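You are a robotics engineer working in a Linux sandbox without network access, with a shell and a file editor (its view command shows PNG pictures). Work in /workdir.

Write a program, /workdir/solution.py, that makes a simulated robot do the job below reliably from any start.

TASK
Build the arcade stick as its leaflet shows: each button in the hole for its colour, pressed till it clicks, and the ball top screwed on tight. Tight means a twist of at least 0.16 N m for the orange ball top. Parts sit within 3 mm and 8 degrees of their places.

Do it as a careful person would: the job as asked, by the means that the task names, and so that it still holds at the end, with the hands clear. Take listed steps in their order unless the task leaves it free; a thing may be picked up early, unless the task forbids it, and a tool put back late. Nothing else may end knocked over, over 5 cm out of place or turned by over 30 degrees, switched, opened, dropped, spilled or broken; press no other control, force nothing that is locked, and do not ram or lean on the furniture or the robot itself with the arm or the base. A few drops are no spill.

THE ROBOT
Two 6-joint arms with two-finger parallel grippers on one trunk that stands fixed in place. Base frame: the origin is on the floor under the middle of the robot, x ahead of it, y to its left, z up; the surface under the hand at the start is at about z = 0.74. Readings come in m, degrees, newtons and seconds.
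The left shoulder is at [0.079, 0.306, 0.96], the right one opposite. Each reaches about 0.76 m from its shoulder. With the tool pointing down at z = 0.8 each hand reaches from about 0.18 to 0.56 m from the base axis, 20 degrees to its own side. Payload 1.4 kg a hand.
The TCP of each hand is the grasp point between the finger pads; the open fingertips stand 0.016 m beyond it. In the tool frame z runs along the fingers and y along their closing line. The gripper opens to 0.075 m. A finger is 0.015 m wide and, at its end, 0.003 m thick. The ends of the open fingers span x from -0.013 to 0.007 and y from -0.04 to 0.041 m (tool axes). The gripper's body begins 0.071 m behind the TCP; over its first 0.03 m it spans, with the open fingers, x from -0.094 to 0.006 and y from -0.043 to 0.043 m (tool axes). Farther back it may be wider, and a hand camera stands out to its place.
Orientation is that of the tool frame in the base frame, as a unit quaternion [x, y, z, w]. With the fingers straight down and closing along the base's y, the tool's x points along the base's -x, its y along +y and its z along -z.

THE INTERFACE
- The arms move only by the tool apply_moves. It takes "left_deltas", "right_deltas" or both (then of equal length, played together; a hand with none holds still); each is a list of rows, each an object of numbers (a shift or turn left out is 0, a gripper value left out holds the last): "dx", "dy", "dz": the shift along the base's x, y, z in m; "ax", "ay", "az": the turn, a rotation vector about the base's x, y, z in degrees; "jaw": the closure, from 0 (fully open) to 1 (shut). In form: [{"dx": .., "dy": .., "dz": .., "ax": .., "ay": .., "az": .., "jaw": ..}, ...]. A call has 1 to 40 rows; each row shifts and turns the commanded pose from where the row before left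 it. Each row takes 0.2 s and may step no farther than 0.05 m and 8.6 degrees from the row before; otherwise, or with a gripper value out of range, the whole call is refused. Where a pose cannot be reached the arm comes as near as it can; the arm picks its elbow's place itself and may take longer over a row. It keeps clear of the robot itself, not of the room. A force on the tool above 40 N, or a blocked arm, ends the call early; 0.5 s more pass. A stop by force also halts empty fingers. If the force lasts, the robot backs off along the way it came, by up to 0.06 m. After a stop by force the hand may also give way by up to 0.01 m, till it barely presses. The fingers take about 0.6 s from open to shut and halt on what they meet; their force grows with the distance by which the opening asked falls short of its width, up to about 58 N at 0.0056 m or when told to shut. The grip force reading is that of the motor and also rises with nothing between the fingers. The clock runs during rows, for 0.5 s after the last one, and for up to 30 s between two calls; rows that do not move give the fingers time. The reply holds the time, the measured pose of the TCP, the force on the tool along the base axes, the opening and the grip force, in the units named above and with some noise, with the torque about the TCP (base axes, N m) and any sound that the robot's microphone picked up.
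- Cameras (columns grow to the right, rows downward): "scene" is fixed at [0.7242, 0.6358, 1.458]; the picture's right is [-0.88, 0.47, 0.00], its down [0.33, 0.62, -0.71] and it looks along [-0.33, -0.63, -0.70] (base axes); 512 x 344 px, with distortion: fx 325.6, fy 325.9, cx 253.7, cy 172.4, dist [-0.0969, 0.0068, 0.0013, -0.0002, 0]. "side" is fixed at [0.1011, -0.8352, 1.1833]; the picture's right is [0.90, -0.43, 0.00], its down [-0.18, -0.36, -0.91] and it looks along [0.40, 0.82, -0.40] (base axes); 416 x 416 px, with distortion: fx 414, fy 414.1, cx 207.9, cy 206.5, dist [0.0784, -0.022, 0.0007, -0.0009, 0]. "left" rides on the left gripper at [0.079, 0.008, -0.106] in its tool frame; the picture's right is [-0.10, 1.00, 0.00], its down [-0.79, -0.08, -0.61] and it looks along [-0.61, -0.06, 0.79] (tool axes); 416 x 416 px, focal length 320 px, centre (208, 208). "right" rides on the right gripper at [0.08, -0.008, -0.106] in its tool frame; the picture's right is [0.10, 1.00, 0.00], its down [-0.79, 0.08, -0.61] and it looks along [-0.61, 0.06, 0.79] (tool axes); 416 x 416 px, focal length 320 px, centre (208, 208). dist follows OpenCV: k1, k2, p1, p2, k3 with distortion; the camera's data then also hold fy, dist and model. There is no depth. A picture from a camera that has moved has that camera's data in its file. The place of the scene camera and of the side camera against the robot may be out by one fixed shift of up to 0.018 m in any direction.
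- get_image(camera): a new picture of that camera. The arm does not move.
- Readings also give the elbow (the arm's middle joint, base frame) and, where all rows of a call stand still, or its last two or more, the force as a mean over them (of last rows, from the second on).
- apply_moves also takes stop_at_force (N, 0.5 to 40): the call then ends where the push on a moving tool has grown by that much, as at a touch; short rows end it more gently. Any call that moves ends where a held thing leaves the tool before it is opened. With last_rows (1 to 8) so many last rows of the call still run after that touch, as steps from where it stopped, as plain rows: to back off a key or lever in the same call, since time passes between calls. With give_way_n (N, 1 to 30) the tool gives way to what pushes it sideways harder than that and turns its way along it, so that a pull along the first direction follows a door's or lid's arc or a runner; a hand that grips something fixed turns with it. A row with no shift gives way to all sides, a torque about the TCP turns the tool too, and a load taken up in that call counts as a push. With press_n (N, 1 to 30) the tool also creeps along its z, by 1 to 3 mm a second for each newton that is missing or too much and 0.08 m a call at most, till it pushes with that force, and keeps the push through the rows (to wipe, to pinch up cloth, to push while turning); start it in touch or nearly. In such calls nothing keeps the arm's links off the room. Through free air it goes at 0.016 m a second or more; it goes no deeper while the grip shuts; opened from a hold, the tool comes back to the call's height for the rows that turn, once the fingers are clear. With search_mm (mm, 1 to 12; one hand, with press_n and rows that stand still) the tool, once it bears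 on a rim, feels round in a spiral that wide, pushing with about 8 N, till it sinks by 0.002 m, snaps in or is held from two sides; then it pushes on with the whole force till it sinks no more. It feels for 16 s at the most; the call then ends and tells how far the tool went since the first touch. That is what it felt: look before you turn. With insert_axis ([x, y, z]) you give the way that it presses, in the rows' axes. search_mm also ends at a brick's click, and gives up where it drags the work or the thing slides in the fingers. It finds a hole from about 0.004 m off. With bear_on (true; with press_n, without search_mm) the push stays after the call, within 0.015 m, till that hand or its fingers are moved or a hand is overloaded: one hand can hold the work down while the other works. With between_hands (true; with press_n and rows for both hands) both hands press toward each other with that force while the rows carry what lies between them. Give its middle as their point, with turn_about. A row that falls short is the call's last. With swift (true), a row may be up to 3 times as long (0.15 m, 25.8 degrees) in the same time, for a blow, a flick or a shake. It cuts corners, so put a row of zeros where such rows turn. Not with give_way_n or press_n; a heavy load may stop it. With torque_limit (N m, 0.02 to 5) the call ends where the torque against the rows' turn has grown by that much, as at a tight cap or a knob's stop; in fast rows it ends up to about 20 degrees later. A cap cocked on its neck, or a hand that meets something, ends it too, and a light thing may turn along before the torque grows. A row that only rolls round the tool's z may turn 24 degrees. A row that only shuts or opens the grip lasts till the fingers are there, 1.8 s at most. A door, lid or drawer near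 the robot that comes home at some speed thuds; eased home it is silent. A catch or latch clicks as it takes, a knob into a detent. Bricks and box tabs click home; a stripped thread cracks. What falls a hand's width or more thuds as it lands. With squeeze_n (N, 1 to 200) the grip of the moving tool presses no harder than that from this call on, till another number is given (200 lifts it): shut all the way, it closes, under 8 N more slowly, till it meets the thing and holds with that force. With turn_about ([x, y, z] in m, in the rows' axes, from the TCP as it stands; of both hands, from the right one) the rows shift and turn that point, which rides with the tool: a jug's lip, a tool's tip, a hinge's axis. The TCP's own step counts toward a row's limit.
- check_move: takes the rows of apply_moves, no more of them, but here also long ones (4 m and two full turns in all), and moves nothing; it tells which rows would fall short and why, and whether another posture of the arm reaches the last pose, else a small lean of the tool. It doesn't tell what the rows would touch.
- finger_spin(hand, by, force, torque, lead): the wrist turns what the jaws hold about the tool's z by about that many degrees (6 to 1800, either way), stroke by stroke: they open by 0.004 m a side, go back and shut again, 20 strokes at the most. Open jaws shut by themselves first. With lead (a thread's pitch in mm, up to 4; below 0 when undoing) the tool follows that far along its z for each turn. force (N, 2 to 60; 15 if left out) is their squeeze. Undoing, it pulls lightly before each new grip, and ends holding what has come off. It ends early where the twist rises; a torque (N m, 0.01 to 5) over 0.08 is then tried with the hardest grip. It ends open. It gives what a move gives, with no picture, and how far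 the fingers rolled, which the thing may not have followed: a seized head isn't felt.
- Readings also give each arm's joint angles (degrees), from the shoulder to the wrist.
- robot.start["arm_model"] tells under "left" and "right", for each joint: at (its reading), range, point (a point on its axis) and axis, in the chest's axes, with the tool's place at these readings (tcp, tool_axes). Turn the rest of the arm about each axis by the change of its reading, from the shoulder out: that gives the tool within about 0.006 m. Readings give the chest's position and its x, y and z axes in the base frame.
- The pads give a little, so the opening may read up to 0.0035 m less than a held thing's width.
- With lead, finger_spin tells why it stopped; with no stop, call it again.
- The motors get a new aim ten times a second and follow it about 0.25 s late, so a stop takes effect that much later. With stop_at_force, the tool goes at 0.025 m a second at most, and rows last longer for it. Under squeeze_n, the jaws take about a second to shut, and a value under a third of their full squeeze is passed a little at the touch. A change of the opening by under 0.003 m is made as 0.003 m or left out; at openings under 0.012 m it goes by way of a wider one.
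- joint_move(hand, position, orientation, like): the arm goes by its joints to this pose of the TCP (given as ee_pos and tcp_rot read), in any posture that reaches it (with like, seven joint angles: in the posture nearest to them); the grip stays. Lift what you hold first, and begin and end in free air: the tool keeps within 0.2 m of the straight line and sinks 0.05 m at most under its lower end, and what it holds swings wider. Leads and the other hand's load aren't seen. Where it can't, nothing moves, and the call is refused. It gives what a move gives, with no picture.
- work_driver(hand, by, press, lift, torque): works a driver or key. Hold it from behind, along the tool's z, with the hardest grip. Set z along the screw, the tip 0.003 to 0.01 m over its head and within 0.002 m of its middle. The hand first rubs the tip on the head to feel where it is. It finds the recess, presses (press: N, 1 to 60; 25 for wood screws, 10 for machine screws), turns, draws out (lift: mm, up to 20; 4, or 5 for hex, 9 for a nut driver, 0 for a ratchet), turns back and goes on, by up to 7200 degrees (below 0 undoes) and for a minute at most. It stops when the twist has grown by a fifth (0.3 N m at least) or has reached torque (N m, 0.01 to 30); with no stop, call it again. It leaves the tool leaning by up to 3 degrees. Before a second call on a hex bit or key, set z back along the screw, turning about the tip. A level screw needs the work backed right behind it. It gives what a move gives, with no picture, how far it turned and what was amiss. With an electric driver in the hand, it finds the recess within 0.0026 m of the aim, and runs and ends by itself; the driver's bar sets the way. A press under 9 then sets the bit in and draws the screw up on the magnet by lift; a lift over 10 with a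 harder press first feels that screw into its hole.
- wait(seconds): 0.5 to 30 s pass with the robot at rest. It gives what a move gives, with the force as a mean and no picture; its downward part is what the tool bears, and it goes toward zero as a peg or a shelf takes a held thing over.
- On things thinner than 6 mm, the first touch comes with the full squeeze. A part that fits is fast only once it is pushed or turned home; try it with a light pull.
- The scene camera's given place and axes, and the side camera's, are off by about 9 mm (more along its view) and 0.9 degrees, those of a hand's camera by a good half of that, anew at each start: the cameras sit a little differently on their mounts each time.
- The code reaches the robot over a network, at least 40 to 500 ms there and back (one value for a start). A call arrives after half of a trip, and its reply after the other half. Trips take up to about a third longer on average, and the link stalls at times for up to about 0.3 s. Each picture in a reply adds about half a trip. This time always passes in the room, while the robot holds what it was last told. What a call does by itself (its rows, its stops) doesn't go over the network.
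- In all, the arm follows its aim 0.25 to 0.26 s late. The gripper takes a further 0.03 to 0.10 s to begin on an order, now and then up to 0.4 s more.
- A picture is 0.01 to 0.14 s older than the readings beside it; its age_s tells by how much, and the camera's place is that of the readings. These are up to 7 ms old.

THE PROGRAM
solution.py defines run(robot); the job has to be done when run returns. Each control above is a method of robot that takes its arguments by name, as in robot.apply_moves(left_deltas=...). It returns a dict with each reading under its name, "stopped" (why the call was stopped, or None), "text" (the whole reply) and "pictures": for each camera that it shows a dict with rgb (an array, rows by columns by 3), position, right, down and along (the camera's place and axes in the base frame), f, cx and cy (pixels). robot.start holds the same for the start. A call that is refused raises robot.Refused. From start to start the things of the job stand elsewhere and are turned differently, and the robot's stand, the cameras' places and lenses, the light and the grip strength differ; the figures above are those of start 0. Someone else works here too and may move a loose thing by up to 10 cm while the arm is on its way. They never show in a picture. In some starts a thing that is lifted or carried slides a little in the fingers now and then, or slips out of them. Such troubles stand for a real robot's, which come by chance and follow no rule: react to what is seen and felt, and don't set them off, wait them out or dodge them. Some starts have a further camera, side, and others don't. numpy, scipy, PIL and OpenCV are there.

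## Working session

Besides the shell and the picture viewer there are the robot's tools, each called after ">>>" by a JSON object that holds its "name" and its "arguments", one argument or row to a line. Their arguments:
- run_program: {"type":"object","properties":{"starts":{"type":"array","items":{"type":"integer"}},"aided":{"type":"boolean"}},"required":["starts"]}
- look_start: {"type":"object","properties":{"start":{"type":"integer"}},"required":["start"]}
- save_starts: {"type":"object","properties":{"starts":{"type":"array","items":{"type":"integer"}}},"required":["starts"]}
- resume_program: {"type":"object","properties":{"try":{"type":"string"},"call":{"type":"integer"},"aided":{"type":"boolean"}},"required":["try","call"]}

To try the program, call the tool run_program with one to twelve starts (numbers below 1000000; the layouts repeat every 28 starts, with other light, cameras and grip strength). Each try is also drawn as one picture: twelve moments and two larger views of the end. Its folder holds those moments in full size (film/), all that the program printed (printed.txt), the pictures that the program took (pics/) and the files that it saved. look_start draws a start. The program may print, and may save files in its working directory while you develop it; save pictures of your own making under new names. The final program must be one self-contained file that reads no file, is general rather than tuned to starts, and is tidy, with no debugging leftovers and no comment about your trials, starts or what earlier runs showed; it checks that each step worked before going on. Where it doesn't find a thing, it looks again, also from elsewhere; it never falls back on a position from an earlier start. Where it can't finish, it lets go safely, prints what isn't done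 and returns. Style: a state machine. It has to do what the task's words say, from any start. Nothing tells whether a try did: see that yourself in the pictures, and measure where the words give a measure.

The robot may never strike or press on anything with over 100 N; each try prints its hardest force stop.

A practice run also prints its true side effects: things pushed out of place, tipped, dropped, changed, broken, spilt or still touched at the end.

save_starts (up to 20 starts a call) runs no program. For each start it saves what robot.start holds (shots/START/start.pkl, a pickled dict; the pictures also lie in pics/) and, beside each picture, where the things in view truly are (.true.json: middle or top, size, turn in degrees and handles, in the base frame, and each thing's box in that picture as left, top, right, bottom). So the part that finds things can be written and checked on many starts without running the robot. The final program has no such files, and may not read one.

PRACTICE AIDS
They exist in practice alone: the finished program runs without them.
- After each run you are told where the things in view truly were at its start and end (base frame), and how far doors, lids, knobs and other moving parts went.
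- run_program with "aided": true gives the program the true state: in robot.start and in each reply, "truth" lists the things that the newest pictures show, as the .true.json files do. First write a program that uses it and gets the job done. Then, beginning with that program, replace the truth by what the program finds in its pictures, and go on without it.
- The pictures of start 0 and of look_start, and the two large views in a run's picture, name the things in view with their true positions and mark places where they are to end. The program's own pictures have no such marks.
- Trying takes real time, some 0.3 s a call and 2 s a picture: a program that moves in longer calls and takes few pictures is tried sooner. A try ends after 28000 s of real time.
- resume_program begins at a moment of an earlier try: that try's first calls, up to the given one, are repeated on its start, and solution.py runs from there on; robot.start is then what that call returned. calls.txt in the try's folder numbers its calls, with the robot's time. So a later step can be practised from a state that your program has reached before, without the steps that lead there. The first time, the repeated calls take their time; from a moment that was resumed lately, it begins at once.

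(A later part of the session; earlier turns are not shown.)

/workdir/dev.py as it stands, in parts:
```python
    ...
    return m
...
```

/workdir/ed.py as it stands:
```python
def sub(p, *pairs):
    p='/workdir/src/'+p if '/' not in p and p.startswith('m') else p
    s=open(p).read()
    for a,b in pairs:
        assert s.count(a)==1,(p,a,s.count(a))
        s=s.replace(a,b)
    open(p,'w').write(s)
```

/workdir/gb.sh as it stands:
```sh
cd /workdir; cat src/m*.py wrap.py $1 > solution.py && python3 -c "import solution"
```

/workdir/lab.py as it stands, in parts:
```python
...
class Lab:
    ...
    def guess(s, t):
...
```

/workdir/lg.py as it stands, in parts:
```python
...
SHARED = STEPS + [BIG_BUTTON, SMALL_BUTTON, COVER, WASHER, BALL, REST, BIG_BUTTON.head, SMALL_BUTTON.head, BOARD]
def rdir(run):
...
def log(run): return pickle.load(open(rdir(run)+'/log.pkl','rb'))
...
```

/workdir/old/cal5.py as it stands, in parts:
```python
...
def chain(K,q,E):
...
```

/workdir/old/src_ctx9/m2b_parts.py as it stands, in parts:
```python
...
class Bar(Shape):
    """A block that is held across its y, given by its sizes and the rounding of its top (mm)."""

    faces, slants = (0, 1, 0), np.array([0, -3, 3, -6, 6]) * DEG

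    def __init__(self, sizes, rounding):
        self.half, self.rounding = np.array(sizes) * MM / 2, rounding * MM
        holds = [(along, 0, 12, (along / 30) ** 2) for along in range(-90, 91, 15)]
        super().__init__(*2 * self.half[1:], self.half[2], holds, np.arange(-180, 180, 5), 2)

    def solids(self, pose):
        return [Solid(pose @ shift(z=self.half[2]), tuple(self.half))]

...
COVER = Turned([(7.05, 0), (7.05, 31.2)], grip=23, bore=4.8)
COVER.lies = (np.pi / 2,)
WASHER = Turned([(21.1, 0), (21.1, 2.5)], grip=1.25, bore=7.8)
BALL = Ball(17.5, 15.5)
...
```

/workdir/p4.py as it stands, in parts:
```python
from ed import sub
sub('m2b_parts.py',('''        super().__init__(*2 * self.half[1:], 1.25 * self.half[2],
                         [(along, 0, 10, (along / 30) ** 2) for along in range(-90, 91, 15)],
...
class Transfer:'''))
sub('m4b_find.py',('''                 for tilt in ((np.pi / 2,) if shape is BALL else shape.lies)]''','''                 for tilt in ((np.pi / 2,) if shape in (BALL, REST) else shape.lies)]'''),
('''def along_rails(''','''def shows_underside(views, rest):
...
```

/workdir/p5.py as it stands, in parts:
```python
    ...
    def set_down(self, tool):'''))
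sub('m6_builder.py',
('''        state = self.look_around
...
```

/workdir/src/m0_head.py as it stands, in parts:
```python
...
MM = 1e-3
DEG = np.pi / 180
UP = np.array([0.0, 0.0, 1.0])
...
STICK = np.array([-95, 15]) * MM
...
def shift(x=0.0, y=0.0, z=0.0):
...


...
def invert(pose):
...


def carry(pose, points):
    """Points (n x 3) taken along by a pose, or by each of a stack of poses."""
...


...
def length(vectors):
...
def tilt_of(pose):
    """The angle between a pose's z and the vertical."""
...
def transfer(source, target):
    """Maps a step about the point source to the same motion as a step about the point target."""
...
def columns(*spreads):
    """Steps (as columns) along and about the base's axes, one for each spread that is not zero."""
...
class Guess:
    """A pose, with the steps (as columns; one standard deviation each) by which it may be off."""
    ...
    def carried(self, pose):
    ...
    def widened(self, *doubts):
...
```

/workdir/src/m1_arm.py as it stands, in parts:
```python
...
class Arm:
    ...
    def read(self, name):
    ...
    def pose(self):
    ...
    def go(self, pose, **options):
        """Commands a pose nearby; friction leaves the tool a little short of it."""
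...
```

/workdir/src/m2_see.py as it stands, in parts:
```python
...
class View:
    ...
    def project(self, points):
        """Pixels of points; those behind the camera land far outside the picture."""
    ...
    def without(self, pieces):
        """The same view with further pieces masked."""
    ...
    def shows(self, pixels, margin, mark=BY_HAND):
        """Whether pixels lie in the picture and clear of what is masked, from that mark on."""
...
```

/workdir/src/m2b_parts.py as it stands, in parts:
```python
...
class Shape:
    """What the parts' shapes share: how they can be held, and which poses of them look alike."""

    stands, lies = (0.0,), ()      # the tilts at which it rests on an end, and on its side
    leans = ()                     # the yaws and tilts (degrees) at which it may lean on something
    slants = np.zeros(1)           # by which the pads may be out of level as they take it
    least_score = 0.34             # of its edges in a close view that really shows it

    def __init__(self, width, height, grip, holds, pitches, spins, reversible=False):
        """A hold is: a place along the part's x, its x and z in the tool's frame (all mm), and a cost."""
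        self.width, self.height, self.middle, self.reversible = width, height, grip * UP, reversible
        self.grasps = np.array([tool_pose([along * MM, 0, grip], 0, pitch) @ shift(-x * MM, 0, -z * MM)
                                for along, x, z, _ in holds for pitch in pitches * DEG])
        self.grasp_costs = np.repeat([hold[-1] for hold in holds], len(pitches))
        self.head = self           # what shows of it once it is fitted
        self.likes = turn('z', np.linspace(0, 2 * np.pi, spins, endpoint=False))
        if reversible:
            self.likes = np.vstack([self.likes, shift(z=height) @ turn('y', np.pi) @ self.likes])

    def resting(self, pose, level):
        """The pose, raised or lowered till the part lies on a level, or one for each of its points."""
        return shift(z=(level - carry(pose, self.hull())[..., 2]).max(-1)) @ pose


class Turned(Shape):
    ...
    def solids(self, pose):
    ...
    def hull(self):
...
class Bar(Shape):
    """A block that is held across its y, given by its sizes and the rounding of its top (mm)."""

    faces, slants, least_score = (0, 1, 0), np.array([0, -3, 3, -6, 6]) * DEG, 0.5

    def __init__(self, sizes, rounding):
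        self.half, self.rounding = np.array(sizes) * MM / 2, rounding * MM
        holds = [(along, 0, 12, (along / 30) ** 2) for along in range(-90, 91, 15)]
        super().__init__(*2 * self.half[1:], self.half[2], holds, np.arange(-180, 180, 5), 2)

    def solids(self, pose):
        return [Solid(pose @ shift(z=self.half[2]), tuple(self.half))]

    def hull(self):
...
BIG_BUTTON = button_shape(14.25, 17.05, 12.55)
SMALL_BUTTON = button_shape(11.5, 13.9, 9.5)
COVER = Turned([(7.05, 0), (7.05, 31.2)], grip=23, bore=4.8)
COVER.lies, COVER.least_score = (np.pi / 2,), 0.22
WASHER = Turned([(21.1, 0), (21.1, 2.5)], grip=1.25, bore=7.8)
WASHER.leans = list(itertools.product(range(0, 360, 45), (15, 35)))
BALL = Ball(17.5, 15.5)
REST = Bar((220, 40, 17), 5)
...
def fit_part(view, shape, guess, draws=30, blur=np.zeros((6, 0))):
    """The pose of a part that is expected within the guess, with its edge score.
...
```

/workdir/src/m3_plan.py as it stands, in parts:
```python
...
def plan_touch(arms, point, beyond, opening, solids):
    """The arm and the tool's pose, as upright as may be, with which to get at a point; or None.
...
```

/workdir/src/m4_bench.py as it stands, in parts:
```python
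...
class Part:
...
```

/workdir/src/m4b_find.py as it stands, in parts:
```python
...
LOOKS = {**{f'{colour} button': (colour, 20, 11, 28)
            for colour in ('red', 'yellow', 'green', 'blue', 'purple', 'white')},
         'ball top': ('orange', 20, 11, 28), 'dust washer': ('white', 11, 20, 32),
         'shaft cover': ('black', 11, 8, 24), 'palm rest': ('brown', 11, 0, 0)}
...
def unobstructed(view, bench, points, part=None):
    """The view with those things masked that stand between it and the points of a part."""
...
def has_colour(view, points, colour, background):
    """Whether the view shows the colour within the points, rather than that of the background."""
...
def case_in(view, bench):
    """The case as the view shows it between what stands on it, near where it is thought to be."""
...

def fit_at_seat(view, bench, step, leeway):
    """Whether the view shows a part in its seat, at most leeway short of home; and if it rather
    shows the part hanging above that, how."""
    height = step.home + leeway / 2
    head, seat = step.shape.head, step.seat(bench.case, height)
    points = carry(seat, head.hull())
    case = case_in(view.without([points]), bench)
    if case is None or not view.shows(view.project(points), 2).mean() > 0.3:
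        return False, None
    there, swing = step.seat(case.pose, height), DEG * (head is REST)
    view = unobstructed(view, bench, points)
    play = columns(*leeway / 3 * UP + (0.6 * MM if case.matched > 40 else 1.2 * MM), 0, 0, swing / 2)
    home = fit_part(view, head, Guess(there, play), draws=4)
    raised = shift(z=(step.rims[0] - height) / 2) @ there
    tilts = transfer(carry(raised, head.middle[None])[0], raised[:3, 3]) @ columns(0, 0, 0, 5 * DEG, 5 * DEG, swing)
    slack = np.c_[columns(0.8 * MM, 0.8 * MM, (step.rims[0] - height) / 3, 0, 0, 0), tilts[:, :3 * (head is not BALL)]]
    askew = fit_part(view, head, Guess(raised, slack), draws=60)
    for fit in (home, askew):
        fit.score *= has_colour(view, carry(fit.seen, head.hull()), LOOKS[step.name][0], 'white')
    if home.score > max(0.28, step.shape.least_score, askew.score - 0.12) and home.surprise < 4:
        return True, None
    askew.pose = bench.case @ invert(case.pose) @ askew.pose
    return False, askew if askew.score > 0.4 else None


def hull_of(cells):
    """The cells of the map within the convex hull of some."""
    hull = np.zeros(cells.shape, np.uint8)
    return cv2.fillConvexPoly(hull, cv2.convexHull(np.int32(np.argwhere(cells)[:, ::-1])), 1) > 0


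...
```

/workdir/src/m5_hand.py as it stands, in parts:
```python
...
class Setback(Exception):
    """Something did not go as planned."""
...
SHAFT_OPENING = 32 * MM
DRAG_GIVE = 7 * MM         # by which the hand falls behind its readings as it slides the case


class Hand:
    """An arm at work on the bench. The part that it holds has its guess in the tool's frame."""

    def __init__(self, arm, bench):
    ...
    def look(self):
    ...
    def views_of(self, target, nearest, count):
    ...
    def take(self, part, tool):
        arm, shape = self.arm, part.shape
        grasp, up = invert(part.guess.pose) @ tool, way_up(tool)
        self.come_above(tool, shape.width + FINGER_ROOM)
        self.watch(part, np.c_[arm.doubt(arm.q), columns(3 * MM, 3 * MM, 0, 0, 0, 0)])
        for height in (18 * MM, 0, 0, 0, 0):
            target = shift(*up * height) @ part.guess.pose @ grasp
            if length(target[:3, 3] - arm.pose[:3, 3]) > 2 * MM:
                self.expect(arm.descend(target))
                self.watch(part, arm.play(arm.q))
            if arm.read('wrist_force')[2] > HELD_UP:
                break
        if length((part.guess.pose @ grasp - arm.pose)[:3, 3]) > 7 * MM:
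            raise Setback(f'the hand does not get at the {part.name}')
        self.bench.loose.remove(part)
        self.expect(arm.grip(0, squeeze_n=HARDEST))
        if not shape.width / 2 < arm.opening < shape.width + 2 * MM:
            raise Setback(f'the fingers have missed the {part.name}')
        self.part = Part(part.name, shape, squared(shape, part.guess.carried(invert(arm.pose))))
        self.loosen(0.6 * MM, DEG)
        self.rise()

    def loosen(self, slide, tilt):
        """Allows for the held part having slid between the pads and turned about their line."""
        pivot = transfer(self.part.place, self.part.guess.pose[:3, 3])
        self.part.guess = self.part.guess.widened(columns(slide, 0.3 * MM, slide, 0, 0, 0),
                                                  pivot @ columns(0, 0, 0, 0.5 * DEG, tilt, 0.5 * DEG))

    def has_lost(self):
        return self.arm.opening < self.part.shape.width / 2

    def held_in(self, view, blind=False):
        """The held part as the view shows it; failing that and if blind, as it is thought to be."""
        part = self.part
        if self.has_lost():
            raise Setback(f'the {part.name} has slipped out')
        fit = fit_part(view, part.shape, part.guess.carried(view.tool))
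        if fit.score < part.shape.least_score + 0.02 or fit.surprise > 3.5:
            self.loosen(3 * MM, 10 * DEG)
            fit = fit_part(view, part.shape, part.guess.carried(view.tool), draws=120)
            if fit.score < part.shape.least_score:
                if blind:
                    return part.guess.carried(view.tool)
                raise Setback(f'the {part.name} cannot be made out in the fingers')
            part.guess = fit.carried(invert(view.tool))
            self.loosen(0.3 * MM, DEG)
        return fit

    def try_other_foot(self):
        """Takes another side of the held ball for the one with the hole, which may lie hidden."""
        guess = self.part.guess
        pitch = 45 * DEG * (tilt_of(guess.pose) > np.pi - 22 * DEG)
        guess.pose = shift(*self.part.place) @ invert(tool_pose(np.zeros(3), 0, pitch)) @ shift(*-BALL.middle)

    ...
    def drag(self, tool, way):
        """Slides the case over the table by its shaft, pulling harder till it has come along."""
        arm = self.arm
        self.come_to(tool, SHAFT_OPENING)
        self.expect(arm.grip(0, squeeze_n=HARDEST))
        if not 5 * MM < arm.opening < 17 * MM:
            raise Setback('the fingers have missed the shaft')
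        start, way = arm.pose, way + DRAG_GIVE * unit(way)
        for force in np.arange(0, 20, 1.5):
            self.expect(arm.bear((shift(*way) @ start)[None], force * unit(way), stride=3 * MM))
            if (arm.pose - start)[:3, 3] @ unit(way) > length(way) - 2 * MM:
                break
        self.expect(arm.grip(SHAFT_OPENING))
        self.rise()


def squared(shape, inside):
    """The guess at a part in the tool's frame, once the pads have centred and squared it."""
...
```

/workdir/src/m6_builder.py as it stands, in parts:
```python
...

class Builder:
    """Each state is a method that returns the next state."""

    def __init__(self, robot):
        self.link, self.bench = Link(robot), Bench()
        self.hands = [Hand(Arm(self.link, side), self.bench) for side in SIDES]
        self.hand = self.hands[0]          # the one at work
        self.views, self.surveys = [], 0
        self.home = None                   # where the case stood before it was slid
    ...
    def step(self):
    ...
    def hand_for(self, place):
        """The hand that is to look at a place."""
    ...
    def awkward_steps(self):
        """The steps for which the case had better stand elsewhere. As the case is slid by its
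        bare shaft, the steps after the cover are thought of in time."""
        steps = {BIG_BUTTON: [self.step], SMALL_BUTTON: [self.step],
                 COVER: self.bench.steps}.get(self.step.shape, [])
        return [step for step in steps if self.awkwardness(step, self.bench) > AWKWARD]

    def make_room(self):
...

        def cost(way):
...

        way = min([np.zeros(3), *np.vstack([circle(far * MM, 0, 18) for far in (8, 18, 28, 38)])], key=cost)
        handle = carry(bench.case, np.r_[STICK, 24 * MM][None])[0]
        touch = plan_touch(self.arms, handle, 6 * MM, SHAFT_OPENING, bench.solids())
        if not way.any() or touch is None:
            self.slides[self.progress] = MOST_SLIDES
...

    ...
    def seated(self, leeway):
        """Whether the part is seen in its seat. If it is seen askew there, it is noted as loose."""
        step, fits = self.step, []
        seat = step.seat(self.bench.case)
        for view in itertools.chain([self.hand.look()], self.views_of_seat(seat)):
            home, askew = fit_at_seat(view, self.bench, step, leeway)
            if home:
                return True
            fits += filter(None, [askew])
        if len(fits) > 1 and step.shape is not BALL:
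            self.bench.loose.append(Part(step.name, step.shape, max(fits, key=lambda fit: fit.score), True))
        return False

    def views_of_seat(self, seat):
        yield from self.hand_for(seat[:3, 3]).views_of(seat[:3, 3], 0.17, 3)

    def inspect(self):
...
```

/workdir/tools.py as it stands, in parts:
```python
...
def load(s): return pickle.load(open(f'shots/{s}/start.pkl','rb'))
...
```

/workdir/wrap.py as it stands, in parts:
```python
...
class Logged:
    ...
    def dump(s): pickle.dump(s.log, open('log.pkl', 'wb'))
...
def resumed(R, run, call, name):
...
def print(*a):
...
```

```bash
cd /workdir; python3 - <<'E'
from ed import sub
sub('m2b_parts.py',
 ("""    least_score = 0.34             # of its edges in a close view that really shows it
""",""),
 ("COVER.lies, COVER.least_score = (np.pi / 2,), 0.22\n","COVER.lies = (np.pi / 2,)\n"),
 ("""    faces, slants, least_score = (0, 1, 0), np.array([0, -3, 3, -6, 6]) * DEG, 0.5
""","""    faces, slants = (0, 1, 0), np.array([0, -3, 3, -6, 6]) * DEG
"""))
sub('m4b_find.py',("home.score > max(0.28, step.shape.least_score, askew.score - 0.12)","home.score > max(0.5 if head is REST else 0.28, askew.score - 0.12)"))
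s=open('src/m5_hand.py').read()
a=s.index("    def loosen(self"); b=s.index("    def try_other_foot")
s=s[:a]+'''    def has_lost(self):
        return self.arm.opening < self.part.shape.width / 2

    def held_in(self, view, blind=False):
        """The held part as the view shows it; failing that and if blind, as it is thought to be."""
        part, shape = self.part, self.part.shape
        if self.has_lost():
            raise Setback(f'the {part.name} has slipped out')
        fits = [fit_part(view, shape, loosened(shape, part.guess, slide, tilt).carried(view.tool), draws)
                for slide, tilt, draws, _ in SLIPS]
        best = np.argmax([fit.merit - slip[-1] for fit, slip in zip(fits, SLIPS)])
        if fits[best].score < 0.2:
            if blind:
                return part.guess.carried(view.tool)
            raise Setback(f'the {part.name} cannot be made out in the fingers')
        if best:
            part.guess = loosened(shape, fits[best].carried(invert(view.tool)), 0.6 * MM, DEG)
        return fits[best]

'''+s[b:]
s=s.replace('''        self.part = Part(part.name, shape, squared(shape, part.guess.carried(invert(arm.pose))))
        self.loosen(0.6 * MM, DEG)
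''','''        inside = squared(shape, part.guess.carried(invert(arm.pose)))
        self.part = Part(part.name, shape, loosened(shape, inside, 0.6 * MM, DEG))
''')
s=s.replace('''DRAG_GIVE = 7 * MM         # by which the hand falls behind its readings as it slides the case
''','''DRAG_GIVE = 7 * MM         # by which the hand falls behind its readings as it slides the case

# By how much a part may have slid and turned in the fingers, how many poses are tried for that,
# and the edge score that it takes to believe it.
SLIPS = (0, 0, 30, 0), (3 * MM, 2.5 * DEG, 45, 0.1), (3 * MM, 10 * DEG, 90, 0.22)
''')
s+='''

def loosened(shape, inside, slide, tilt):
    """The guess at a held part, if it may have slid between the pads and turned about their line."""
    pivot = transfer(carry(inside.pose, shape.middle[None])[0], inside.pose[:3, 3])
    return inside.widened(columns(slide, min(slide, 0.3 * MM), slide, 0, 0, 0),
                          pivot @ columns(0, 0, 0, min(tilt, DEG / 2), tilt, min(tilt, DEG / 2)))
'''
open('src/m5_hand.py','w').write(s)
E
grep -n "loosen" src/*.py | cut -c1-120
cat > t73.py <<'E'
from lg import *
import multiprocessing as mp
cv2.setNumThreads(1)
def cocked(there,step):
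    pivot=there[:3,3]*[1,1,0]+[0,0,0.796+4*MM]; pose=shift(*pivot)@shift(z=-9*MM)
    return Guess(pose,transfer(pivot,pose[:3,3])@columns(1.5*MM,1.5*MM,4*MM,25*DEG,25*DEG,0))
def one(run):
    F=pickle.load(open(rdir(run)+'/fits.pkl','rb')); L=log(run); out=[]
    for i in sorted({f['i'] for f in F if f['shape'] in(20,21)}):
        ds=[d for d in fits(run,i,i) if d['shape'] in SHARED[20:22]][:2]; home,askew=ds; v=home['view']; sh=home['shape']
        T=[t for t in L[i][2].get('truth',[]) if 'button' in t['name'] and length(t['centre'][:2]-home['fit'][:2,3])<0.022]
        f=fit_part(v,sh,cocked(home['guess'][0],None),draws=150)
        out.append(dict(run=run,i=i,truth=[(t['centre'][2],t['tilt']) for t in T],home=(home['score'],home['surprise']),askew=(askew['score'],askew['surprise'],tilt_of(askew['fit'])/DEG),cock=(f.score,f.surprise,tilt_of(f.pose)/DEG,carry(f.pose,np.array([[0,0,.0165]]))[0][2]),seen=f.seen))
    return out
if __name__=='__main__':
    runs=[x.split('/')[1] for r in sys.argv[1:] for x in sorted(glob.glob('runs/%s*'%r))]
    R=sum(mp.Pool(2).map(one,runs),[]); pickle.dump(R,open('t73.pkl','wb'))
    good=[r for r in R if r['truth'] and r['truth'][0][0]<0.795]
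    print(len(good),'home',np.percentile([r['home'][0] for r in good],[0,1,5,50]),'askew-home',np.percentile([r['askew'][0]-r['home'][0] for r in good],[50,90,98,100]),'cock-home',np.percentile([r['cock'][0]-r['home'][0] for r in good],[50,90,98,100]),'merit',np.percentile([r['cock'][0]-0.004*r['cock'][1]**2-r['home'][0] for r in good],[50,90,98,100]))
    for r in R:
        if r not in good or r['cock'][0]-r['home'][0]>0.1: print(r['run'],r['i'],r['truth'],np.round(r['home'],2),np.round(r['askew'],2),np.round(r['cock'],3))
E
sed -i 's/if r not in good or/if not any(r is g for g in good) or/' t73.py
export OMP_NUM_THREADS=1; time python3 t73.py 035 038 036_start60
```

```text
src/m5_hand.py:154:        self.part = Part(part.name, shape, loosened(shape, inside, 0.6 * MM, DEG))
src/m5_hand.py:165:        fits = [fit_part(view, shape, loosened(shape, part.guess, slide, tilt).carried(view.tool), dr
src/m5_hand.py:173:            part.guess = loosened(shape, fits[best].carried(invert(view.tool)), 0.6 * MM, DEG)
src/m5_hand.py:334:def loosened(shape, inside, slide, tilt):
238 home [0.423 0.448 0.487 0.724] askew-home [0.018 0.077 0.121 0.171] cock-home [0.021 0.087 0.129 0.146] merit [-0.025  0.044  0.087  0.099]
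035_start37 256 [(0.792, 0)] [0.47 1.06] [0.57 2.28 8.81] [ 0.595  3.775 29.71   0.819]
035_start37 281 [(0.792, 0)] [0.57 1.09] [ 0.7   3.52 10.58] [0.701 3.245 9.059 0.797]
035_start42 117 [(0.792, 0)] [0.56 0.86] [ 0.62  2.92 12.36] [0.689 3.558 9.965 0.799]
035_start42 141 [(0.792, 0)] [0.62 1.74] [0.72 2.97 9.41] [0.724 3.11  9.134 0.798]
035_start42 213 [(0.792, 0)] [0.5  0.84] [0.63 2.8  7.53] [0.621 3.267 8.399 0.797]
035_start42 283 [(0.792, 0)] [0.52 0.88] [0.65 2.48 9.8 ] [0.653 3.22  9.356 0.797]
035_start53 309 [] [0.72 2.05] [0.72 2.99 8.99] [ 0.733  2.944 12.09   0.799]
035_start53 311 [] [0.73 3.05] [0.7  3.04 8.9 ] [0.754 3.932 8.235 0.799]
035_start53 313 [] [0.54 3.16] [0.57 2.12 0.51] [ 0.514  4.837 35.604  0.812]
035_start53 316 [] [0.81 3.14] [0.8  2.19 0.6 ] [ 0.875  1.724 11.913  0.811]
035_start61 116 [(0.792, 0)] [0.6  0.55] [0.65 2.82 5.83] [ 0.707  3.249 10.826  0.798]
035_start61 237 [(0.792, 0)] [0.51 0.84] [0.63 2.34 8.59] [0.651 3.174 8.724 0.798]
035_start69 302 [] [0.67 1.17] [0.68 2.43 1.94] [0.661 3.506 2.776 0.795]
035_start69 304 [] [0.67 1.72] [0.71 3.   2.48] [0.714 3.954 4.575 0.795]
035_start69 306 [] [0.46 2.9 ] [0.49 2.14 2.49] [ 0.477  2.958 39.122  0.813]
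035_start69 308 [] [0.55 2.78] [0.56 2.13 2.26] [ 0.606  5.238 51.722  0.809]
035_start69 355 [] [0.65 1.15] [0.68 2.42 1.93] [0.656 3.75  5.148 0.795]
035_start69 357 [] [0.67 1.37] [0.72 2.49 5.79] [0.701 3.949 4.241 0.794]
035_start69 359 [] [0.49 2.18] [0.5  2.01 1.38] [ 0.575  7.185 43.651  0.806]
035_start69 361 [] [0.76 3.08] [0.77 4.48 9.  ] [ 0.883  1.413 22.525  0.808]
038_start101 141 [(0.792, 0)] [0.47 1.26] [0.55 2.57 9.49] [ 0.583  3.13  18.585  0.797]
038_start102 213 [(0.792, 0)] [0.67 0.88] [0.74 2.19 1.05] [0.781 3.757 3.5   0.802]
038_start102 281 [(0.792, 0)] [0.67 0.72] [0.75 2.7  1.62] [0.788 4.015 3.14  0.8  ]
038_start78 261 [(0.805, 35)] [0.38 0.88] [0.53 3.8  4.39] [0.657 2.992 8.822 0.815]
038_start78 263 [(0.805, 35)] [0.34 2.  ] [0.36 2.91 6.5 ] [ 0.547  1.709 33.96   0.804]
038_start78 277 [(0.805, 35)] [0.34 0.9 ] [0.41 2.17 5.21] [ 0.554  1.718 34.18   0.805]
038_start78 289 [(0.805, 33)] [0.37 2.31] [0.44 3.54 8.54] [ 0.686  1.776 32.875  0.804]
038_start78 301 [(0.805, 34)] [0.39 2.06] [0.47 3.12 4.69] [ 0.653  1.585 36.791  0.803]
038_start78 315 [(0.805, 35)] [0.45 1.41] [0.49 2.14 6.63] [ 0.4    2.976 22.121  0.796]
038_start78 327 [(0.805, 34)] [0.11 0.38] [0.59 5.33 6.29] [ 0.713  1.581 33.805  0.805]
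038_start78 329 [(0.805, 34)] [0.38 1.81] [0.46 2.39 4.43] [ 0.578  1.858 33.178  0.805]
038_start78 343 [(0.805, 35)] [0.43 2.27] [0.45 2.62 5.11] [ 0.508  1.814 33.476  0.805]
038_start78 355 [(0.805, 35)] [0.12 1.04] [ 0.43  6.38 12.02] [ 0.561  1.734 33.707  0.804]
038_start78 357 [(0.805, 35)] [0.35 2.08] [0.39 6.37 3.99] [ 0.519  1.927 35.599  0.805]
038_start78 369 [(0.805, 36)] [0.3  1.73] [ 0.45  8.12 11.62] [ 0.571  1.856 43.248  0.805]
038_start78 371 [(0.805, 36)] [0.38 1.73] [0.42 2.55 1.4 ] [ 0.521  1.776 34.116  0.805]
038_start80 288 [(0.792, 0)] [0.54 0.86] [ 0.66  2.95 10.68] [0.676 3.181 9.942 0.795]
038_start81 144 [(0.792, 0)] [0.57 0.9 ] [ 0.64  3.18 14.25] [ 0.678  3.136 12.356  0.797]
038_start81 253 [(0.804, 9)] [0.34 1.8 ] [0.5  2.81 8.31] [0.537 1.33  7.844 0.805]
038_start81 255 [(0.804, 9)] [0.43 1.48] [0.62 2.92 9.26] [0.626 1.047 8.862 0.805]
038_start81 257 [(0.804, 9)] [0.48 1.04] [0.68 2.01 6.7 ] [0.718 1.317 6.742 0.807]
038_start81 260 [(0.804, 9)] [0.3  1.45] [0.58 3.83 5.86] [ 0.601  1.202 10.409  0.804]
038_start88 314 [(0.806, 40)] [0.53 1.13] [0.62 3.82 5.18] [ 0.706  1.728 39.402  0.804]
038_start88 326 [(0.806, 36)] [0.43 0.68] [0.43 1.68 1.6 ] [ 0.469  1.919 34.054  0.807]
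038_start88 338 [(0.806, 37)] [0.39 1.28] [0.39 1.89 3.22] [ 0.511  2.102 34.371  0.807]
038_start88 350 [(0.806, 37)] [0.34 0.88] [0.38 3.95 7.71] [ 0.467  2.119 41.679  0.806]
038_start88 362 [(0.806, 38)] [0.31 1.03] [0.29 6.88 4.65] [ 0.519  2.105 41.852  0.806]
038_start88 364 [(0.806, 38)] [0.33 2.14] [0.37 2.28 5.22] [ 0.566  2.521 37.266  0.804]
038_start88 366 [(0.806, 38)] [0.43 2.43] [0.47 2.77 4.89] [ 0.727  1.999 47.211  0.804]
038_start88 378 [(0.806, 37)] [0.38 1.36] [0.39 1.98 2.42] [ 0.544  2.303 40.219  0.807]
038_start88 390 [(0.806, 37)] [0.38 1.39] [0.36 1.85 2.44] [ 0.505  1.889 34.726  0.807]
038_start88 402 [(0.806, 37)] [0.45 0.54] [0.41 2.11 7.18] [ 0.563  6.929 72.722  0.818]
038_start88 414 [(0.806, 37)] [0.49 0.47] [0.51 1.83 3.9 ] [ 0.587  3.64  66.735  0.805]
038_start91 238 [(0.792, 0)] [0.55 1.13] [0.61 3.41 7.25] [0.658 2.885 9.592 0.801]
038_start91 284 [] [0.68 2.05] [0.73 2.66 1.99] [0.684 3.607 4.914 0.796]
038_start91 286 [] [0.69 1.67] [0.72 2.77 5.82] [0.718 3.736 4.56  0.795]
038_start91 288 [] [0.5  0.57] [0.49 6.45 6.25] [ 0.685  5.107 51.03   0.809]
038_start91 290 [] [0.55 2.82] [0.57 2.1  2.08] [ 0.617  3.054 51.791  0.808]
038_start93 234 [(0.792, 0)] [0.42 1.21] [ 0.47  2.99 12.82] [ 0.525  1.479 18.974  0.808]
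038_start93 283 [(0.792, 0)] [0.51 0.8 ] [0.68 3.7  8.52] [0.657 3.468 7.613 0.796]
038_start97 238 [(0.792, 0)] [0.48 0.71] [0.6  2.37 8.68] [0.6   3.39  7.872 0.797]
038_start97 288 [(0.792, 0)] [0.49 0.61] [0.57 2.69 5.19] [0.607 3.366 9.182 0.797]
036_start60 180 [] [0.7  2.38] [ 0.74  4.06 12.26] [ 0.734  2.405 18.896  0.799]
036_start60 182 [] [0.73 2.35] [0.72 4.77 9.83] [0.756 3.276 9.766 0.799]
036_start60 184 [] [0.71 2.15] [ 0.75  4.01 13.85] [ 0.847  1.606 25.04   0.809]
036_start60 187 [] [0.62 1.08] [0.74 2.32 0.79] [ 0.82   3.857 77.531  0.787]
036_start60 206 [] [0.67 1.7 ] [ 0.68  3.37 11.28] [ 0.738  1.63  32.484  0.802]
036_start60 208 [] [0.72 2.61] [ 0.77  5.01 16.55] [ 0.824  1.52  24.169  0.802]
036_start60 210 [] [0.62 3.13] [0.63 2.44 8.01] [ 0.575  4.105 20.408  0.791]
036_start60 213 [] [0.77 2.49] [ 0.84  5.84 17.98] [ 0.879  1.321 23.303  0.808]
036_start60 232 [] [0.7  1.78] [0.75 2.42 4.31] [ 0.722  1.916 29.598  0.804]
036_start60 234 [] [0.71 2.63] [ 0.75  4.32 14.3 ] [ 0.817  1.775 22.995  0.801]
036_start60 236 [] [0.62 3.05] [0.63 2.11 0.89] [ 0.535  5.789 55.878  0.808]
036_start60 238 [] [0.56 3.  ] [0.59 2.27 3.98] [ 0.632  3.395 28.725  0.817]
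036_start60 337 [] [0.69 1.44] [0.73 2.91 8.57] [ 0.712  1.851 26.784  0.8  ]
036_start60 339 [] [0.72 2.31] [ 0.69  3.73 10.73] [ 0.743  2.951 12.595  0.799]
036_start60 341 [] [0.72 2.94] [0.83 3.05 6.31] [0.74  0.901 5.802 0.805]
036_start60 344 [] [0.63 3.31] [0.66 2.25 2.71] [ 0.644  3.835 83.326  0.786]
036_start60 370 [] [0.69 2.07] [0.68 2.09 5.14] [ 0.689  1.578 35.139  0.804]
036_start60 372 [] [0.73 2.68] [ 0.75  4.58 17.18] [ 0.786  1.845 25.05   0.8  ]
036_start60 374 [] [0.58 3.16] [0.6  3.42 6.31] [ 0.685  3.623 69.843  0.788]
036_start60 377 [] [0.78 1.98] [0.78 5.17 7.49] [ 0.862  1.611 25.75   0.802]
036_start60 407 [(0.808, 83)] [0.46 2.42] [ 0.53  4.46 12.97] [ 0.542  1.175 24.527  0.805]
036_start60 419 [(0.808, 88)] [0.43 1.32] [ 0.53  3.91 13.75] [ 0.512  1.481 26.71   0.804]
036_start60 431 [(0.808, 88)] [0.42 1.88] [ 0.47  4.15 14.11] [ 0.544  2.218 32.893  0.808]
036_start60 443 [(0.808, 88)] [0.39 1.45] [ 0.51  3.1  12.49] [ 0.53   1.272 20.576  0.804]
036_start60 445 [(0.808, 88)] [0.44 1.78] [ 0.4   3.24 10.21] [ 0.566  1.847 24.805  0.809]
real	0m44.829s
user	1m23.244s
sys	0m0.755s
```

```bash
cd /workdir; python3 - <<'E'
from ed import sub
s=open('src/m4b_find.py').read()
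a=s.index("def fit_at_seat("); b=s.index("def hull_of(")
s=s[:a]+'''def hanging_guess(step, case):
    """The ways in which a part may have got stuck on the way to its seat."""
    if step.shape in (BIG_BUTTON, SMALL_BUTTON):       # cocked in the hole, it leans on the rim
        pose, pivot = step.seat(case, -5 * MM), 9 * MM
        spreads = 1.5 * MM, 1.5 * MM, 4 * MM, 25 * DEG, 25 * DEG, 0
    else:
        way, tilt = step.rims[0] - step.home - step.leeway / 2, 5 * DEG * (step.shape is not BALL)
        pose, pivot = step.seat(case, step.rims[0] - way / 2), step.shape.middle[2]
        spreads = 0.8 * MM, 0.8 * MM, way / 3, tilt, tilt, DEG * (step.shape is REST)
    return Guess(pose, transfer(pivot * UP, np.zeros(3)) @ columns(*spreads))


def fit_at_seat(view, bench, step, leeway):
    """By what edge score the view speaks for a part being in its seat, at most leeway short of
    home; and if it rather shows the part hanging above that, how."""
    height, head = step.home + leeway / 2, step.shape.head
    points = carry(step.seat(bench.case, height), head.hull())
    case = case_in(view.without([points]), bench)
    if case is None or not view.shows(view.project(points), 2).mean() > 0.3:
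        return 0, None
    view, slack = unobstructed(view, bench, points), 0.6 * MM if case.matched > 40 else 1.2 * MM
    play = columns(*leeway / 3 * UP + slack, 0, 0, DEG / 2 * (head is REST))
    home = fit_part(view, head, Guess(step.seat(case.pose, height), play), draws=4)
    askew = fit_part(view, head, hanging_guess(step, case.pose), draws=150)
    for fit in (home, askew):
        fit.score *= has_colour(view, carry(fit.seen, head.hull()), LOOKS[step.name][0], 'white')
    lead = home.score - askew.merit + 0.1
    if home.score < (0.5 if head is REST else 0.28) or home.surprise > 4:
        lead = min(lead, -0.05)
    askew.pose = bench.case @ invert(case.pose) @ askew.pose
    return lead, askew if lead < 0.05 and askew.score > 0.4 else None


'''+s[b:]
open('src/m4b_find.py','w').write(s)
sub('m6_builder.py',('''        step, fits = self.step, []
        seat = step.seat(self.bench.case)
        for view in itertools.chain([self.hand.look()], self.views_of_seat(seat)):
            home, askew = fit_at_seat(view, self.bench, step, leeway)
            if home:
                return True
            fits += filter(None, [askew])
        if len(fits) > 1 and step.shape is not BALL:
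            self.bench.loose.append(Part(step.name, step.shape, max(fits, key=lambda fit: fit.score), True))
        return False
''','''        step, evidence, fits = self.step, 0, []
        for view in itertools.chain([self.hand.look()], self.views_of_seat()):
            lead, askew = fit_at_seat(view, self.bench, step, leeway)
            evidence += lead
            if evidence > 0.08:
                break
            fits += filter(None, [askew])
        if evidence <= 0 and len(fits) > 1 and step.shape is not BALL:
            self.bench.loose.append(Part(step.name, step.shape, most_typical(fits), studied=True))
        return evidence > 0
'''),('''    def views_of_seat(self, seat):
        yield from self.hand_for(seat[:3, 3]).views_of(seat[:3, 3], 0.17, 3)
''','''    def views_of_seat(self):
        place = self.step.seat(self.bench.case)[:3, 3]
        yield from self.hand_for(place).views_of(place, 0.17, 3)
'''),('''class Builder:
''','''def most_typical(fits):
    """Of several fits to one part, the one that the others bear out best."""
    axes = np.array([carry(fit.pose, np.outer([0, 30 * MM], UP)).ravel() for fit in fits])
    return fits[(length(axes[:, None] - axes) @ [fit.score ** 2 for fit in fits]).argmin()]


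class Builder:
'''))
E
grep -v colour runs/031_start25/trace.txt | grep -n -A6 "make_room" | cut -c1-170 | head -30
```

```text
67:337-364 make_room 52s  
68-364-364 plan 12s  left cost 1.7 lean 15 direct
69-364-373 pick 7s 0.70/0.5 0.74/0.5 0.69/0.9 
70-373-382 bring 7s 0.55/1.0 
71-382-383 inspect 1s 0.56/0.3 0.56/1.5 
72-383-383 choose 0s  === dust washer 
73-383-387 study 3s 0.77/0.4 0.85/1.0 0.76/3.4 0.87/3.3 
--
99:496-513 make_room 22s  SETBACK the left arm stopped in row 4 (left hand): the arm was blocked; the commanded pose is now the measured one
100-513-527 recover 8s  
101-527-527 choose 0s  === ball top 
102-527-527 plan 1s  right cost 20.9 lean 55 spot
103:527-545 make_room 23s  SETBACK the left arm stopped in row 4 (left hand): the arm was blocked; the commanded pose is now the measured one
104-545-557 recover 8s  
105-557-557 choose 0s  === ball top 
106-557-557 plan 6s  left cost 21.4 lean 55 spot
107-557-568 pick 7s 0.66/1.3 0.64/4.8 0.65/1.3 0.62/1.6 
108-568-575 hand_over 12s 0.59/0.3 
109-575-575 choose 0s  === ball top 
```

```bash
cd /workdir; python3 lg.py calls 031_start25 498 514 | cut -c1-210; echo; python3 lg.py calls 031_start25 343 360 | cut -c1-160;  sed -n '/def bear/,/^    def [a-z_]*(self/p' src/m1_arm.py
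```

```text
498 l 40 d [ 333.8 -349.6 -106.3] jaw 0.57 p [507.5 148.2 896.9] F [1.3, 0.3, 0.1] Tz 0.01 w 32.4
499 l 4 d [ -9.5 -67.1 -19.6]  p [498.3  81.3 878.2] F [-1.7, 1.0, 0.3] Tz -0.03 w 32.4
500 get_image
501 l 21 d [ -0.1  -0.4 -52. ]  p [499.   80.6 829.1] F [-0.3, -0.4, -0.5] Tz -0.01 w 32.4
502 l 1 d [ 1.1 -0.4  4.7]  p [498.7  80.9 828.8] F [0.6, -0.2, 0.1] Tz 0.0 w 32.4
503 l 1 d [0. 0. 0.] jaw 1.00 p [498.8  80.9 830.1] F [0.8, 0.0, 0.5] Tz 0.01 w 13.2
504 l 7 d [-19.    7.    0.9]  p [496.3  81.4 829.9] F [5.1, -1.3, 0.7] Tz -0.04 w 13.2
505 l 4 d [-10.1   4.   -1.9]  p [495.1  81.7 830. ] F [6.2, -2.1, -0.1] Tz 0.01 w 13.2
506 l 4 d [-10.1   4.   -1.5]  p [494.6  81.7 829.7] F [4.8, -2.7, -0.4] Tz -0.02 w 13.2
507 l 4 d [-10.    3.9  -0.9]  p [494.3  81.8 829.6] F [7.3, -2.2, -0.2] Tz 0.0 w 13.2
508 l 4 d [-9.9  4.  -0.5]  p [493.9  82.1 829.7] F [8.7, -3.5, 0.3] Tz 0.02 w 13.2
509 l 4 d [-9.8  4.   0. ]  p [493.4  82.5 829.7] F [6.7, -3.6, -0.4] Tz -0.02 w 13.2
510 l 4 d [-9.8  3.9  0.4]  p [492.2  82.8 829.9] F [9.4, -4.0, 0.2] Tz 0.03 w 13.2
511 l 4 d [-9.6  3.9  1. ]  p [490.4  83.3 830.6] F [9.4, -4.1, 0.7] Tz -0.03 w 13.2
512 l 4 d [-9.5  3.8  1.3]  p [488.1  84.2 831.7] F [12.9, -5.0, -0.6] Tz 0.01 w 13.2
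513 l 4 d [-9.4  3.8  1.9]  p [487.8  84.4 833.9] F [-0.4, 0.4, 0.1] Tz 0.02 w 13.2 stops so far: 1 stopped in row 4 (left hand): the arm was blocked
514 l 1 d [0. 0. 0.]  p [487.6  84.5 833.8] F [-0.8, 0.6, -0.2] Tz 0.0 w 13.2 stops so far: 1

343 l 11 d [-28.4  11.   -0.1]  p [513.2  74.6 825.6] F [4.5, -3.2, -0.3] Tz 0.11 w 8.6
344 l 4 d [-10.2   4.   -2.9]  p [512.9  74.5 825.6] F [6.7, -3.1, -1.3] Tz 0.01 w 8.6
345 l 4 d [-10.2   4.1  -2.3]  p [512.6  74.6 825.8] F [8.7, -3.3, -0.3] Tz 0.06 w 8.6
346 l 4 d [-10.3   4.1  -1.9]  p [511.6  75.  824.9] F [6.2, -3.2, 0.0] Tz 0.09 w 8.6
347 l 4 d [-10.2   4.   -1.4]  p [510.7  75.3 825. ] F [8.7, -4.0, -0.1] Tz 0.1 w 8.6
348 l 4 d [-10.1   4.1  -1. ]  p [507.6  76.8 825.3] F [10.4, -4.6, -0.5] Tz 0.1 w 8.6
349 l 4 d [-10.1   4.1  -0.4]  p [502.   79.3 825.1] F [9.4, -4.3, 0.0] Tz 0.07 w 8.6
350 l 4 d [-10.1   4.1   0.1]  p [495.3  81.4 825.3] F [8.6, -3.6, -0.5] Tz 0.02 w 8.6
351 l 4 d [-9.9  4.   0.5]  p [490.4  83.6 826. ] F [10.8, -3.5, -0.8] Tz 0.05 w 8.6
352 l 4 d [ 83.9 -33.4   8.5]  p [495.2  82.2 826.3] F [-3.2, 1.2, -0.5] Tz 0.03 w 8.6
353 l 1 d [0. 0. 0.] jaw 0.57 p [493.8  82.3 826.4] F [-0.8, -0.4, 0.4] Tz -0.02 w 31.7
354 l 6 d [ 3.7 -1.  50.4]  p [493.6  83.6 871.9] F [-0.4, -1.0, -0.6] Tz -0.01 w 31.7
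355 l 10 d [-72.9 -58.1  55.3] jaw 0.00 p [421.9  24.5 929.4] F [0.5, -0.5, 0.3] Tz -0.04 w 74.9
356 get_image
357 l 26 d [ 73.4  50.9 -34.9] jaw 0.00 p [495.5  75.4 899. ] F [0.4, -0.3, 0.8] Tz 0.0 w 74.9
358 get_image
359 l 40 d [-137.    -8.3    9.9] jaw 0.00 p [357.8  68.1 904.7] F [0.5, -0.5, 0.0] Tz -0.01 w 74.9
360 l 7 d [-24.    1.6  -4. ]  p [334.2  69.8 902.6] F [-0.3, 0.8, -0.1] Tz -0.03 w 74.9
    def bear(self, poses, forces, **options):
        """Goes through poses at which the tool is held up, and pushes there with the forces."""
        q = self.joints_for(poses)
        nudged = self.chain.forward(q[:, None] + 1e-4 * np.eye(6))[..., :3, 3]
        levers = (nudged - self.chain.forward(q)[:, None, :3, 3]) / 1e-4
        torques = (levers @ np.asarray(forces)[..., None])[..., 0]
        return self.follow(q + torques / STIFFNESS, **options)

    def grip(self, opening, **options):
```

```bash
cd /workdir; grep -v colour runs/038_start81/trace.txt | sed -n '/=== ball top/,$p' | cut -c1-140 | head -16; grep make_room runs/038_*/trace.txt; r=038_start93; a=$(grep make_room runs/$r/trace.txt | head -1 | cut -d' ' -f1); python3 lg.py calls $r ${a%-*} ${a#*-} | cut -c1-140
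```

```text
460-460 choose 0s  === ball top 
460-468 study 6s 0.73/1.3 0.65/1.1 0.74/0.7 0.31/1.4 0.73/1.1 0.65/0.8 
468-468 plan 3s  right cost 29.9 lean 55 spot
468-472 pick 4s 0.14/2.0 SETBACK the ball top is not where it was seen
472-475 recover 1s  
475-477 reassess 2s  
477-485 search 5s 0.72/0.8 0.80/0.5 
485-485 choose 0s  === ball top 
485-493 study 6s 0.81/0.5 0.39/0.5 0.35/6.3 0.05/3.1 0.29/3.4 
493-493 plan 0s  SETBACK the ball top is out of reach
493-496 recover 3s  
496-498 reassess 1s  
498-506 search 6s 0.73/1.0 
506-506 choose 0s  === ball top 
506-516 study 8s 0.71/0.9 0.38/1.0 0.51/6.5 0.71/0.7 0.14/4.0 
516-516 plan 1s  SETBACK the ball top is out of reach
runs/038_start77/trace.txt:184-211 make_room 50s  
runs/038_start80/trace.txt:121-151 make_room 39s  
runs/038_start81/trace.txt:387-415 make_room 57s  
runs/038_start83/trace.txt:332-363 make_room 48s  
runs/038_start93/trace.txt:362-390 make_room 50s  
362 get_image
363 l 33 d [ 141.3 -138.3   19.3] jaw 0.57 p [527.1  12.7 881.1] F [-2.5, 2.3, -0.8] Tz -0.01 w 31.9
364 get_image
365 l 21 d [ -0.7  -1.4 -51.4]  p [527.6  10.7 832.1] F [0.4, 0.2, 0.3] Tz 0.01 w 31.9
366 l 1 d [ 1.1 -0.1  3.4]  p [528.   10.8 832.6] F [-0.1, -0.5, 0.9] Tz 0.02 w 31.9
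367 l 1 d [0. 0. 0.] jaw 1.00 p [527.1  10.7 831.3] F [0.1, 0.1, -0.2] Tz -0.04 w 8.7
368 l 16 d [-43.1 -15.7  -0.7]  p [521.6   7.8 831.7] F [6.4, 4.7, -0.4] Tz 0.05 w 8.9
369 l 4 d [-9.4 -3.  -2.9]  p [519.9   8.  831.5] F [8.5, 3.5, 0.3] Tz 0.06 w 8.9
370 l 4 d [-9.4 -2.7 -2.7]  p [515.5   8.6 831.4] F [8.5, 5.1, -0.6] Tz 0.1 w 8.9
371 l 4 d [-9.5 -2.6 -2.5]  p [510.8   8.5 831.7] F [10.1, 4.8, -0.9] Tz 0.09 w 8.9
372 l 4 d [-9.6 -2.4 -2.3]  p [506.4   8.2 830.9] F [8.5, 7.3, 0.7] Tz 0.11 w 8.9
373 l 4 d [-9.6 -2.2 -2. ]  p [504.3   7.7 831. ] F [11.1, 6.7, 1.1] Tz 0.13 w 8.9
374 l 4 d [-9.6 -2.1 -1.8]  p [498.7   7.7 830.5] F [7.9, 7.6, 1.4] Tz 0.1 w 8.7
375 l 4 d [-9.6 -1.9 -1.6]  p [494.3   7.  830.9] F [10.9, 7.4, 0.9] Tz 0.15 w 8.7
376 l 4 d [-9.7 -1.7 -1.4]  p [486.3   5.7 830.9] F [12.0, 7.4, 1.2] Tz 0.04 w 8.5
377 l 4 d [-9.7 -1.6 -1.1]  p [482.1   5.4 830.3] F [10.5, 8.1, 0.7] Tz 0.06 w 8.5
378 l 4 d [83.7 30.6 17.2]  p [487.4   9.7 831.5] F [2.7, -0.2, 1.0] Tz -0.06 w 8.5
379 l 1 d [0. 0. 0.] jaw 0.57 p [486.   9. 831.] F [-1.0, 0.0, -0.3] Tz 0.0 w 31.5
380 l 6 d [ 4.3  4.  50.7]  p [486.2  11.2 876.3] F [-0.1, -0.3, -0.2] Tz 0.02 w 31.5
381 l 40 d [-306.1  504.7  121.4]  p [ 180.7  516.4 1001.6] F [1.4, 1.9, 1.1] Tz 0.02 w 31.5
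382 r 30 d [261.3 381.3 -69.9] jaw 0.00 p [ 446.5 -124.1  934.4] F [-1.1, -0.1, -0.5] Tz 0.03 w 75.0
383 get_image
384 r 26 d [ 90.  -69.2  -9.8] jaw 0.00 p [ 536.9 -191.5  924.8] F [2.4, -0.3, 1.0] Tz -0.02 w 75.0
385 get_image
386 r 39 d [-159.2  -12.1  -20.4] jaw 0.00 p [ 378.8 -204.5  902.5] F [0.9, -0.4, 1.1] Tz 0.02 w 75.0
387 get_image
388 r 40 d [ 37.4 154.4  12.9] jaw 0.00 p [415.6 -49.9 915.5] F [-1.0, 0.0, -0.5] Tz 0.02 w 75.0
389 r 9 d [ 3.8 34.   0.1]  p [419.6 -15.3 916.2] F [-0.9, -1.3, -0.8] Tz 0.03 w 75.0
390 get_image
```

```bash
cd /workdir; python3 - <<'E'
from ed import sub
sub('m6_builder.py',('''        """The steps for which the case had better stand elsewhere. As the case is slid by its
        bare shaft, the steps after the cover are thought of in time."""
        steps = {BIG_BUTTON: [self.step], SMALL_BUTTON: [self.step],
                 COVER: self.bench.steps}.get(self.step.shape, [])
''','''        """The steps for which the case had better stand elsewhere. It is best slid by its bare
        shaft, and never by the ball, so the steps after the cover are thought of in time."""
        steps = {COVER: self.bench.steps, REST: []}.get(self.step.shape, [self.step])
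'''),('''        handle = carry(bench.case, np.r_[STICK, 24 * MM][None])[0]
        touch = plan_touch(self.arms, handle, 6 * MM, SHAFT_OPENING, bench.solids())
''','''        covered = self.step.shape in (WASHER, BALL)
        height, beyond = (38 * MM, 12 * MM) if covered else (24 * MM, 6 * MM)
        handle = carry(bench.case, np.r_[STICK, height][None])[0]
        touch = plan_touch(self.arms, handle, beyond, SHAFT_OPENING, bench.solids())
'''))
sub('m5_hand.py',("if not 5 * MM < arm.opening < 17 * MM:","if not 3 * MM < arm.opening < 17 * MM:"))
E
cat > e13.py <<'E'
def main(R):
    b = resumed(R, '038_start81', 485, 'choose'); go(b, b.choose); return b
E
sh gb.sh e13.py
```

```text
(no output)
```

>>> {"name": "resume_program", "arguments": {
  "try": "038_start81",
  "call": 485,
  "aided": true
}}

```text
start 81: the program ran to its end; ended at 1647 s after 196 calls; force stops 0; side effects: none; picture: runs/039_start81/film.png
truly, at the start (base frame, m): grey arcade stick case middle [0.501, -0.023, 0.789], turned -92.0 degrees; black shaft cover middle [0.56, 0.187, 0.755], turned -111.0 degrees; white dust washer middle [0.677, 0.223, 0.755], turned -98.0 degrees; wooden palm rest middle [0.39, 0.383, 0.748], turned 95.0 degrees; red arcade button middle [0.681, -0.218, 0.756], turned 4.0 degrees; yellow arcade button middle [0.464, 0.365, 0.756], turned -42.0 degrees; green arcade button middle [0.541, -0.256, 0.756], turned -46.0 degrees; blue arcade button middle [0.687, -0.123, 0.756], turned 12.0 degrees; green arcade button middle [0.324, -0.05, 0.756], turned -84.0 degrees; blue arcade button middle [0.317, -0.18, 0.756], turned 173.0 degrees; red arcade button middle [0.414, -0.269, 0.756], turned 4.0 degrees; yellow arcade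 button middle [0.351, 0.17, 0.756], turned 47.0 degrees; small white arcade button middle [0.532, -0.373, 0.756], turned 164.0 degrees; small purple arcade button middle [0.55, 0.273, 0.756], turned -124.0 degrees; orange ball top middle [0.666, -0.015, 0.756], turned 51.0 degrees; black pickup middle [0.48, -0.49, 0.757], turned -90.0 degrees
truly, at the end (base frame, m): grey arcade stick case middle [0.463, -0.019, 0.789], turned -78.0 degrees; black shaft cover middle [0.46, 0.077, 0.811], turned -112.0 degrees; white dust washer middle [0.46, 0.077, 0.797], turned -108.0 degrees; wooden palm rest middle [0.391, -0.034, 0.804], turned -79.0 degrees; red arcade button middle [0.484, -0.01, 0.791], turned 35.0 degrees; yellow arcade button middle [0.472, -0.138, 0.791], turned -85.0 degrees; green arcade button middle [0.512, -0.088, 0.791], turned -80.0 degrees; blue arcade button middle [0.513, -0.129, 0.791], turned 6.0 degrees; green arcade button middle [0.443, -0.018, 0.791], turned -85.0 degrees; blue arcade button middle [0.463, -0.056, 0.791], turned 117.0 degrees; red arcade button middle [0.471, -0.096, 0.791], turned 58.0 degrees; yellow arcade button middle [0.504, -0.048, 0.791], turned 57.0 degrees; small white arcade button middle [0.514, 0.119, 0.791], turned -140.0 degrees; small purple arcade button middle [0.527, 0.055, 0.791], turned -134.0 degrees; orange ball top middle [0.459, 0.077, 0.845], turned 139.0 degrees; black pickup middle [0.48, -0.49, 0.757], turned -90.0 degrees
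The arcade stick is built.
calls 679 clock 1646 real 179 setbacks {5: 1, 12: 1} off: []; worst of the rest 2.2 [[138.0], [139.0], [140.0]]
```

```bash
cd /workdir; cat > e13.py <<'E'
def main(R):
    b = resumed(R, '038_start88', 320, 'recover'); STEPS_LEFT = 8
    t = Builder.tick_off
    def tick(s):
        t(s); return s.choose if s.progress < STEPS_LEFT else None
    Builder.tick_off = tick
    go(b, b.recover); return b
E
sh gb.sh e13.py
```

```text
(no output)
```

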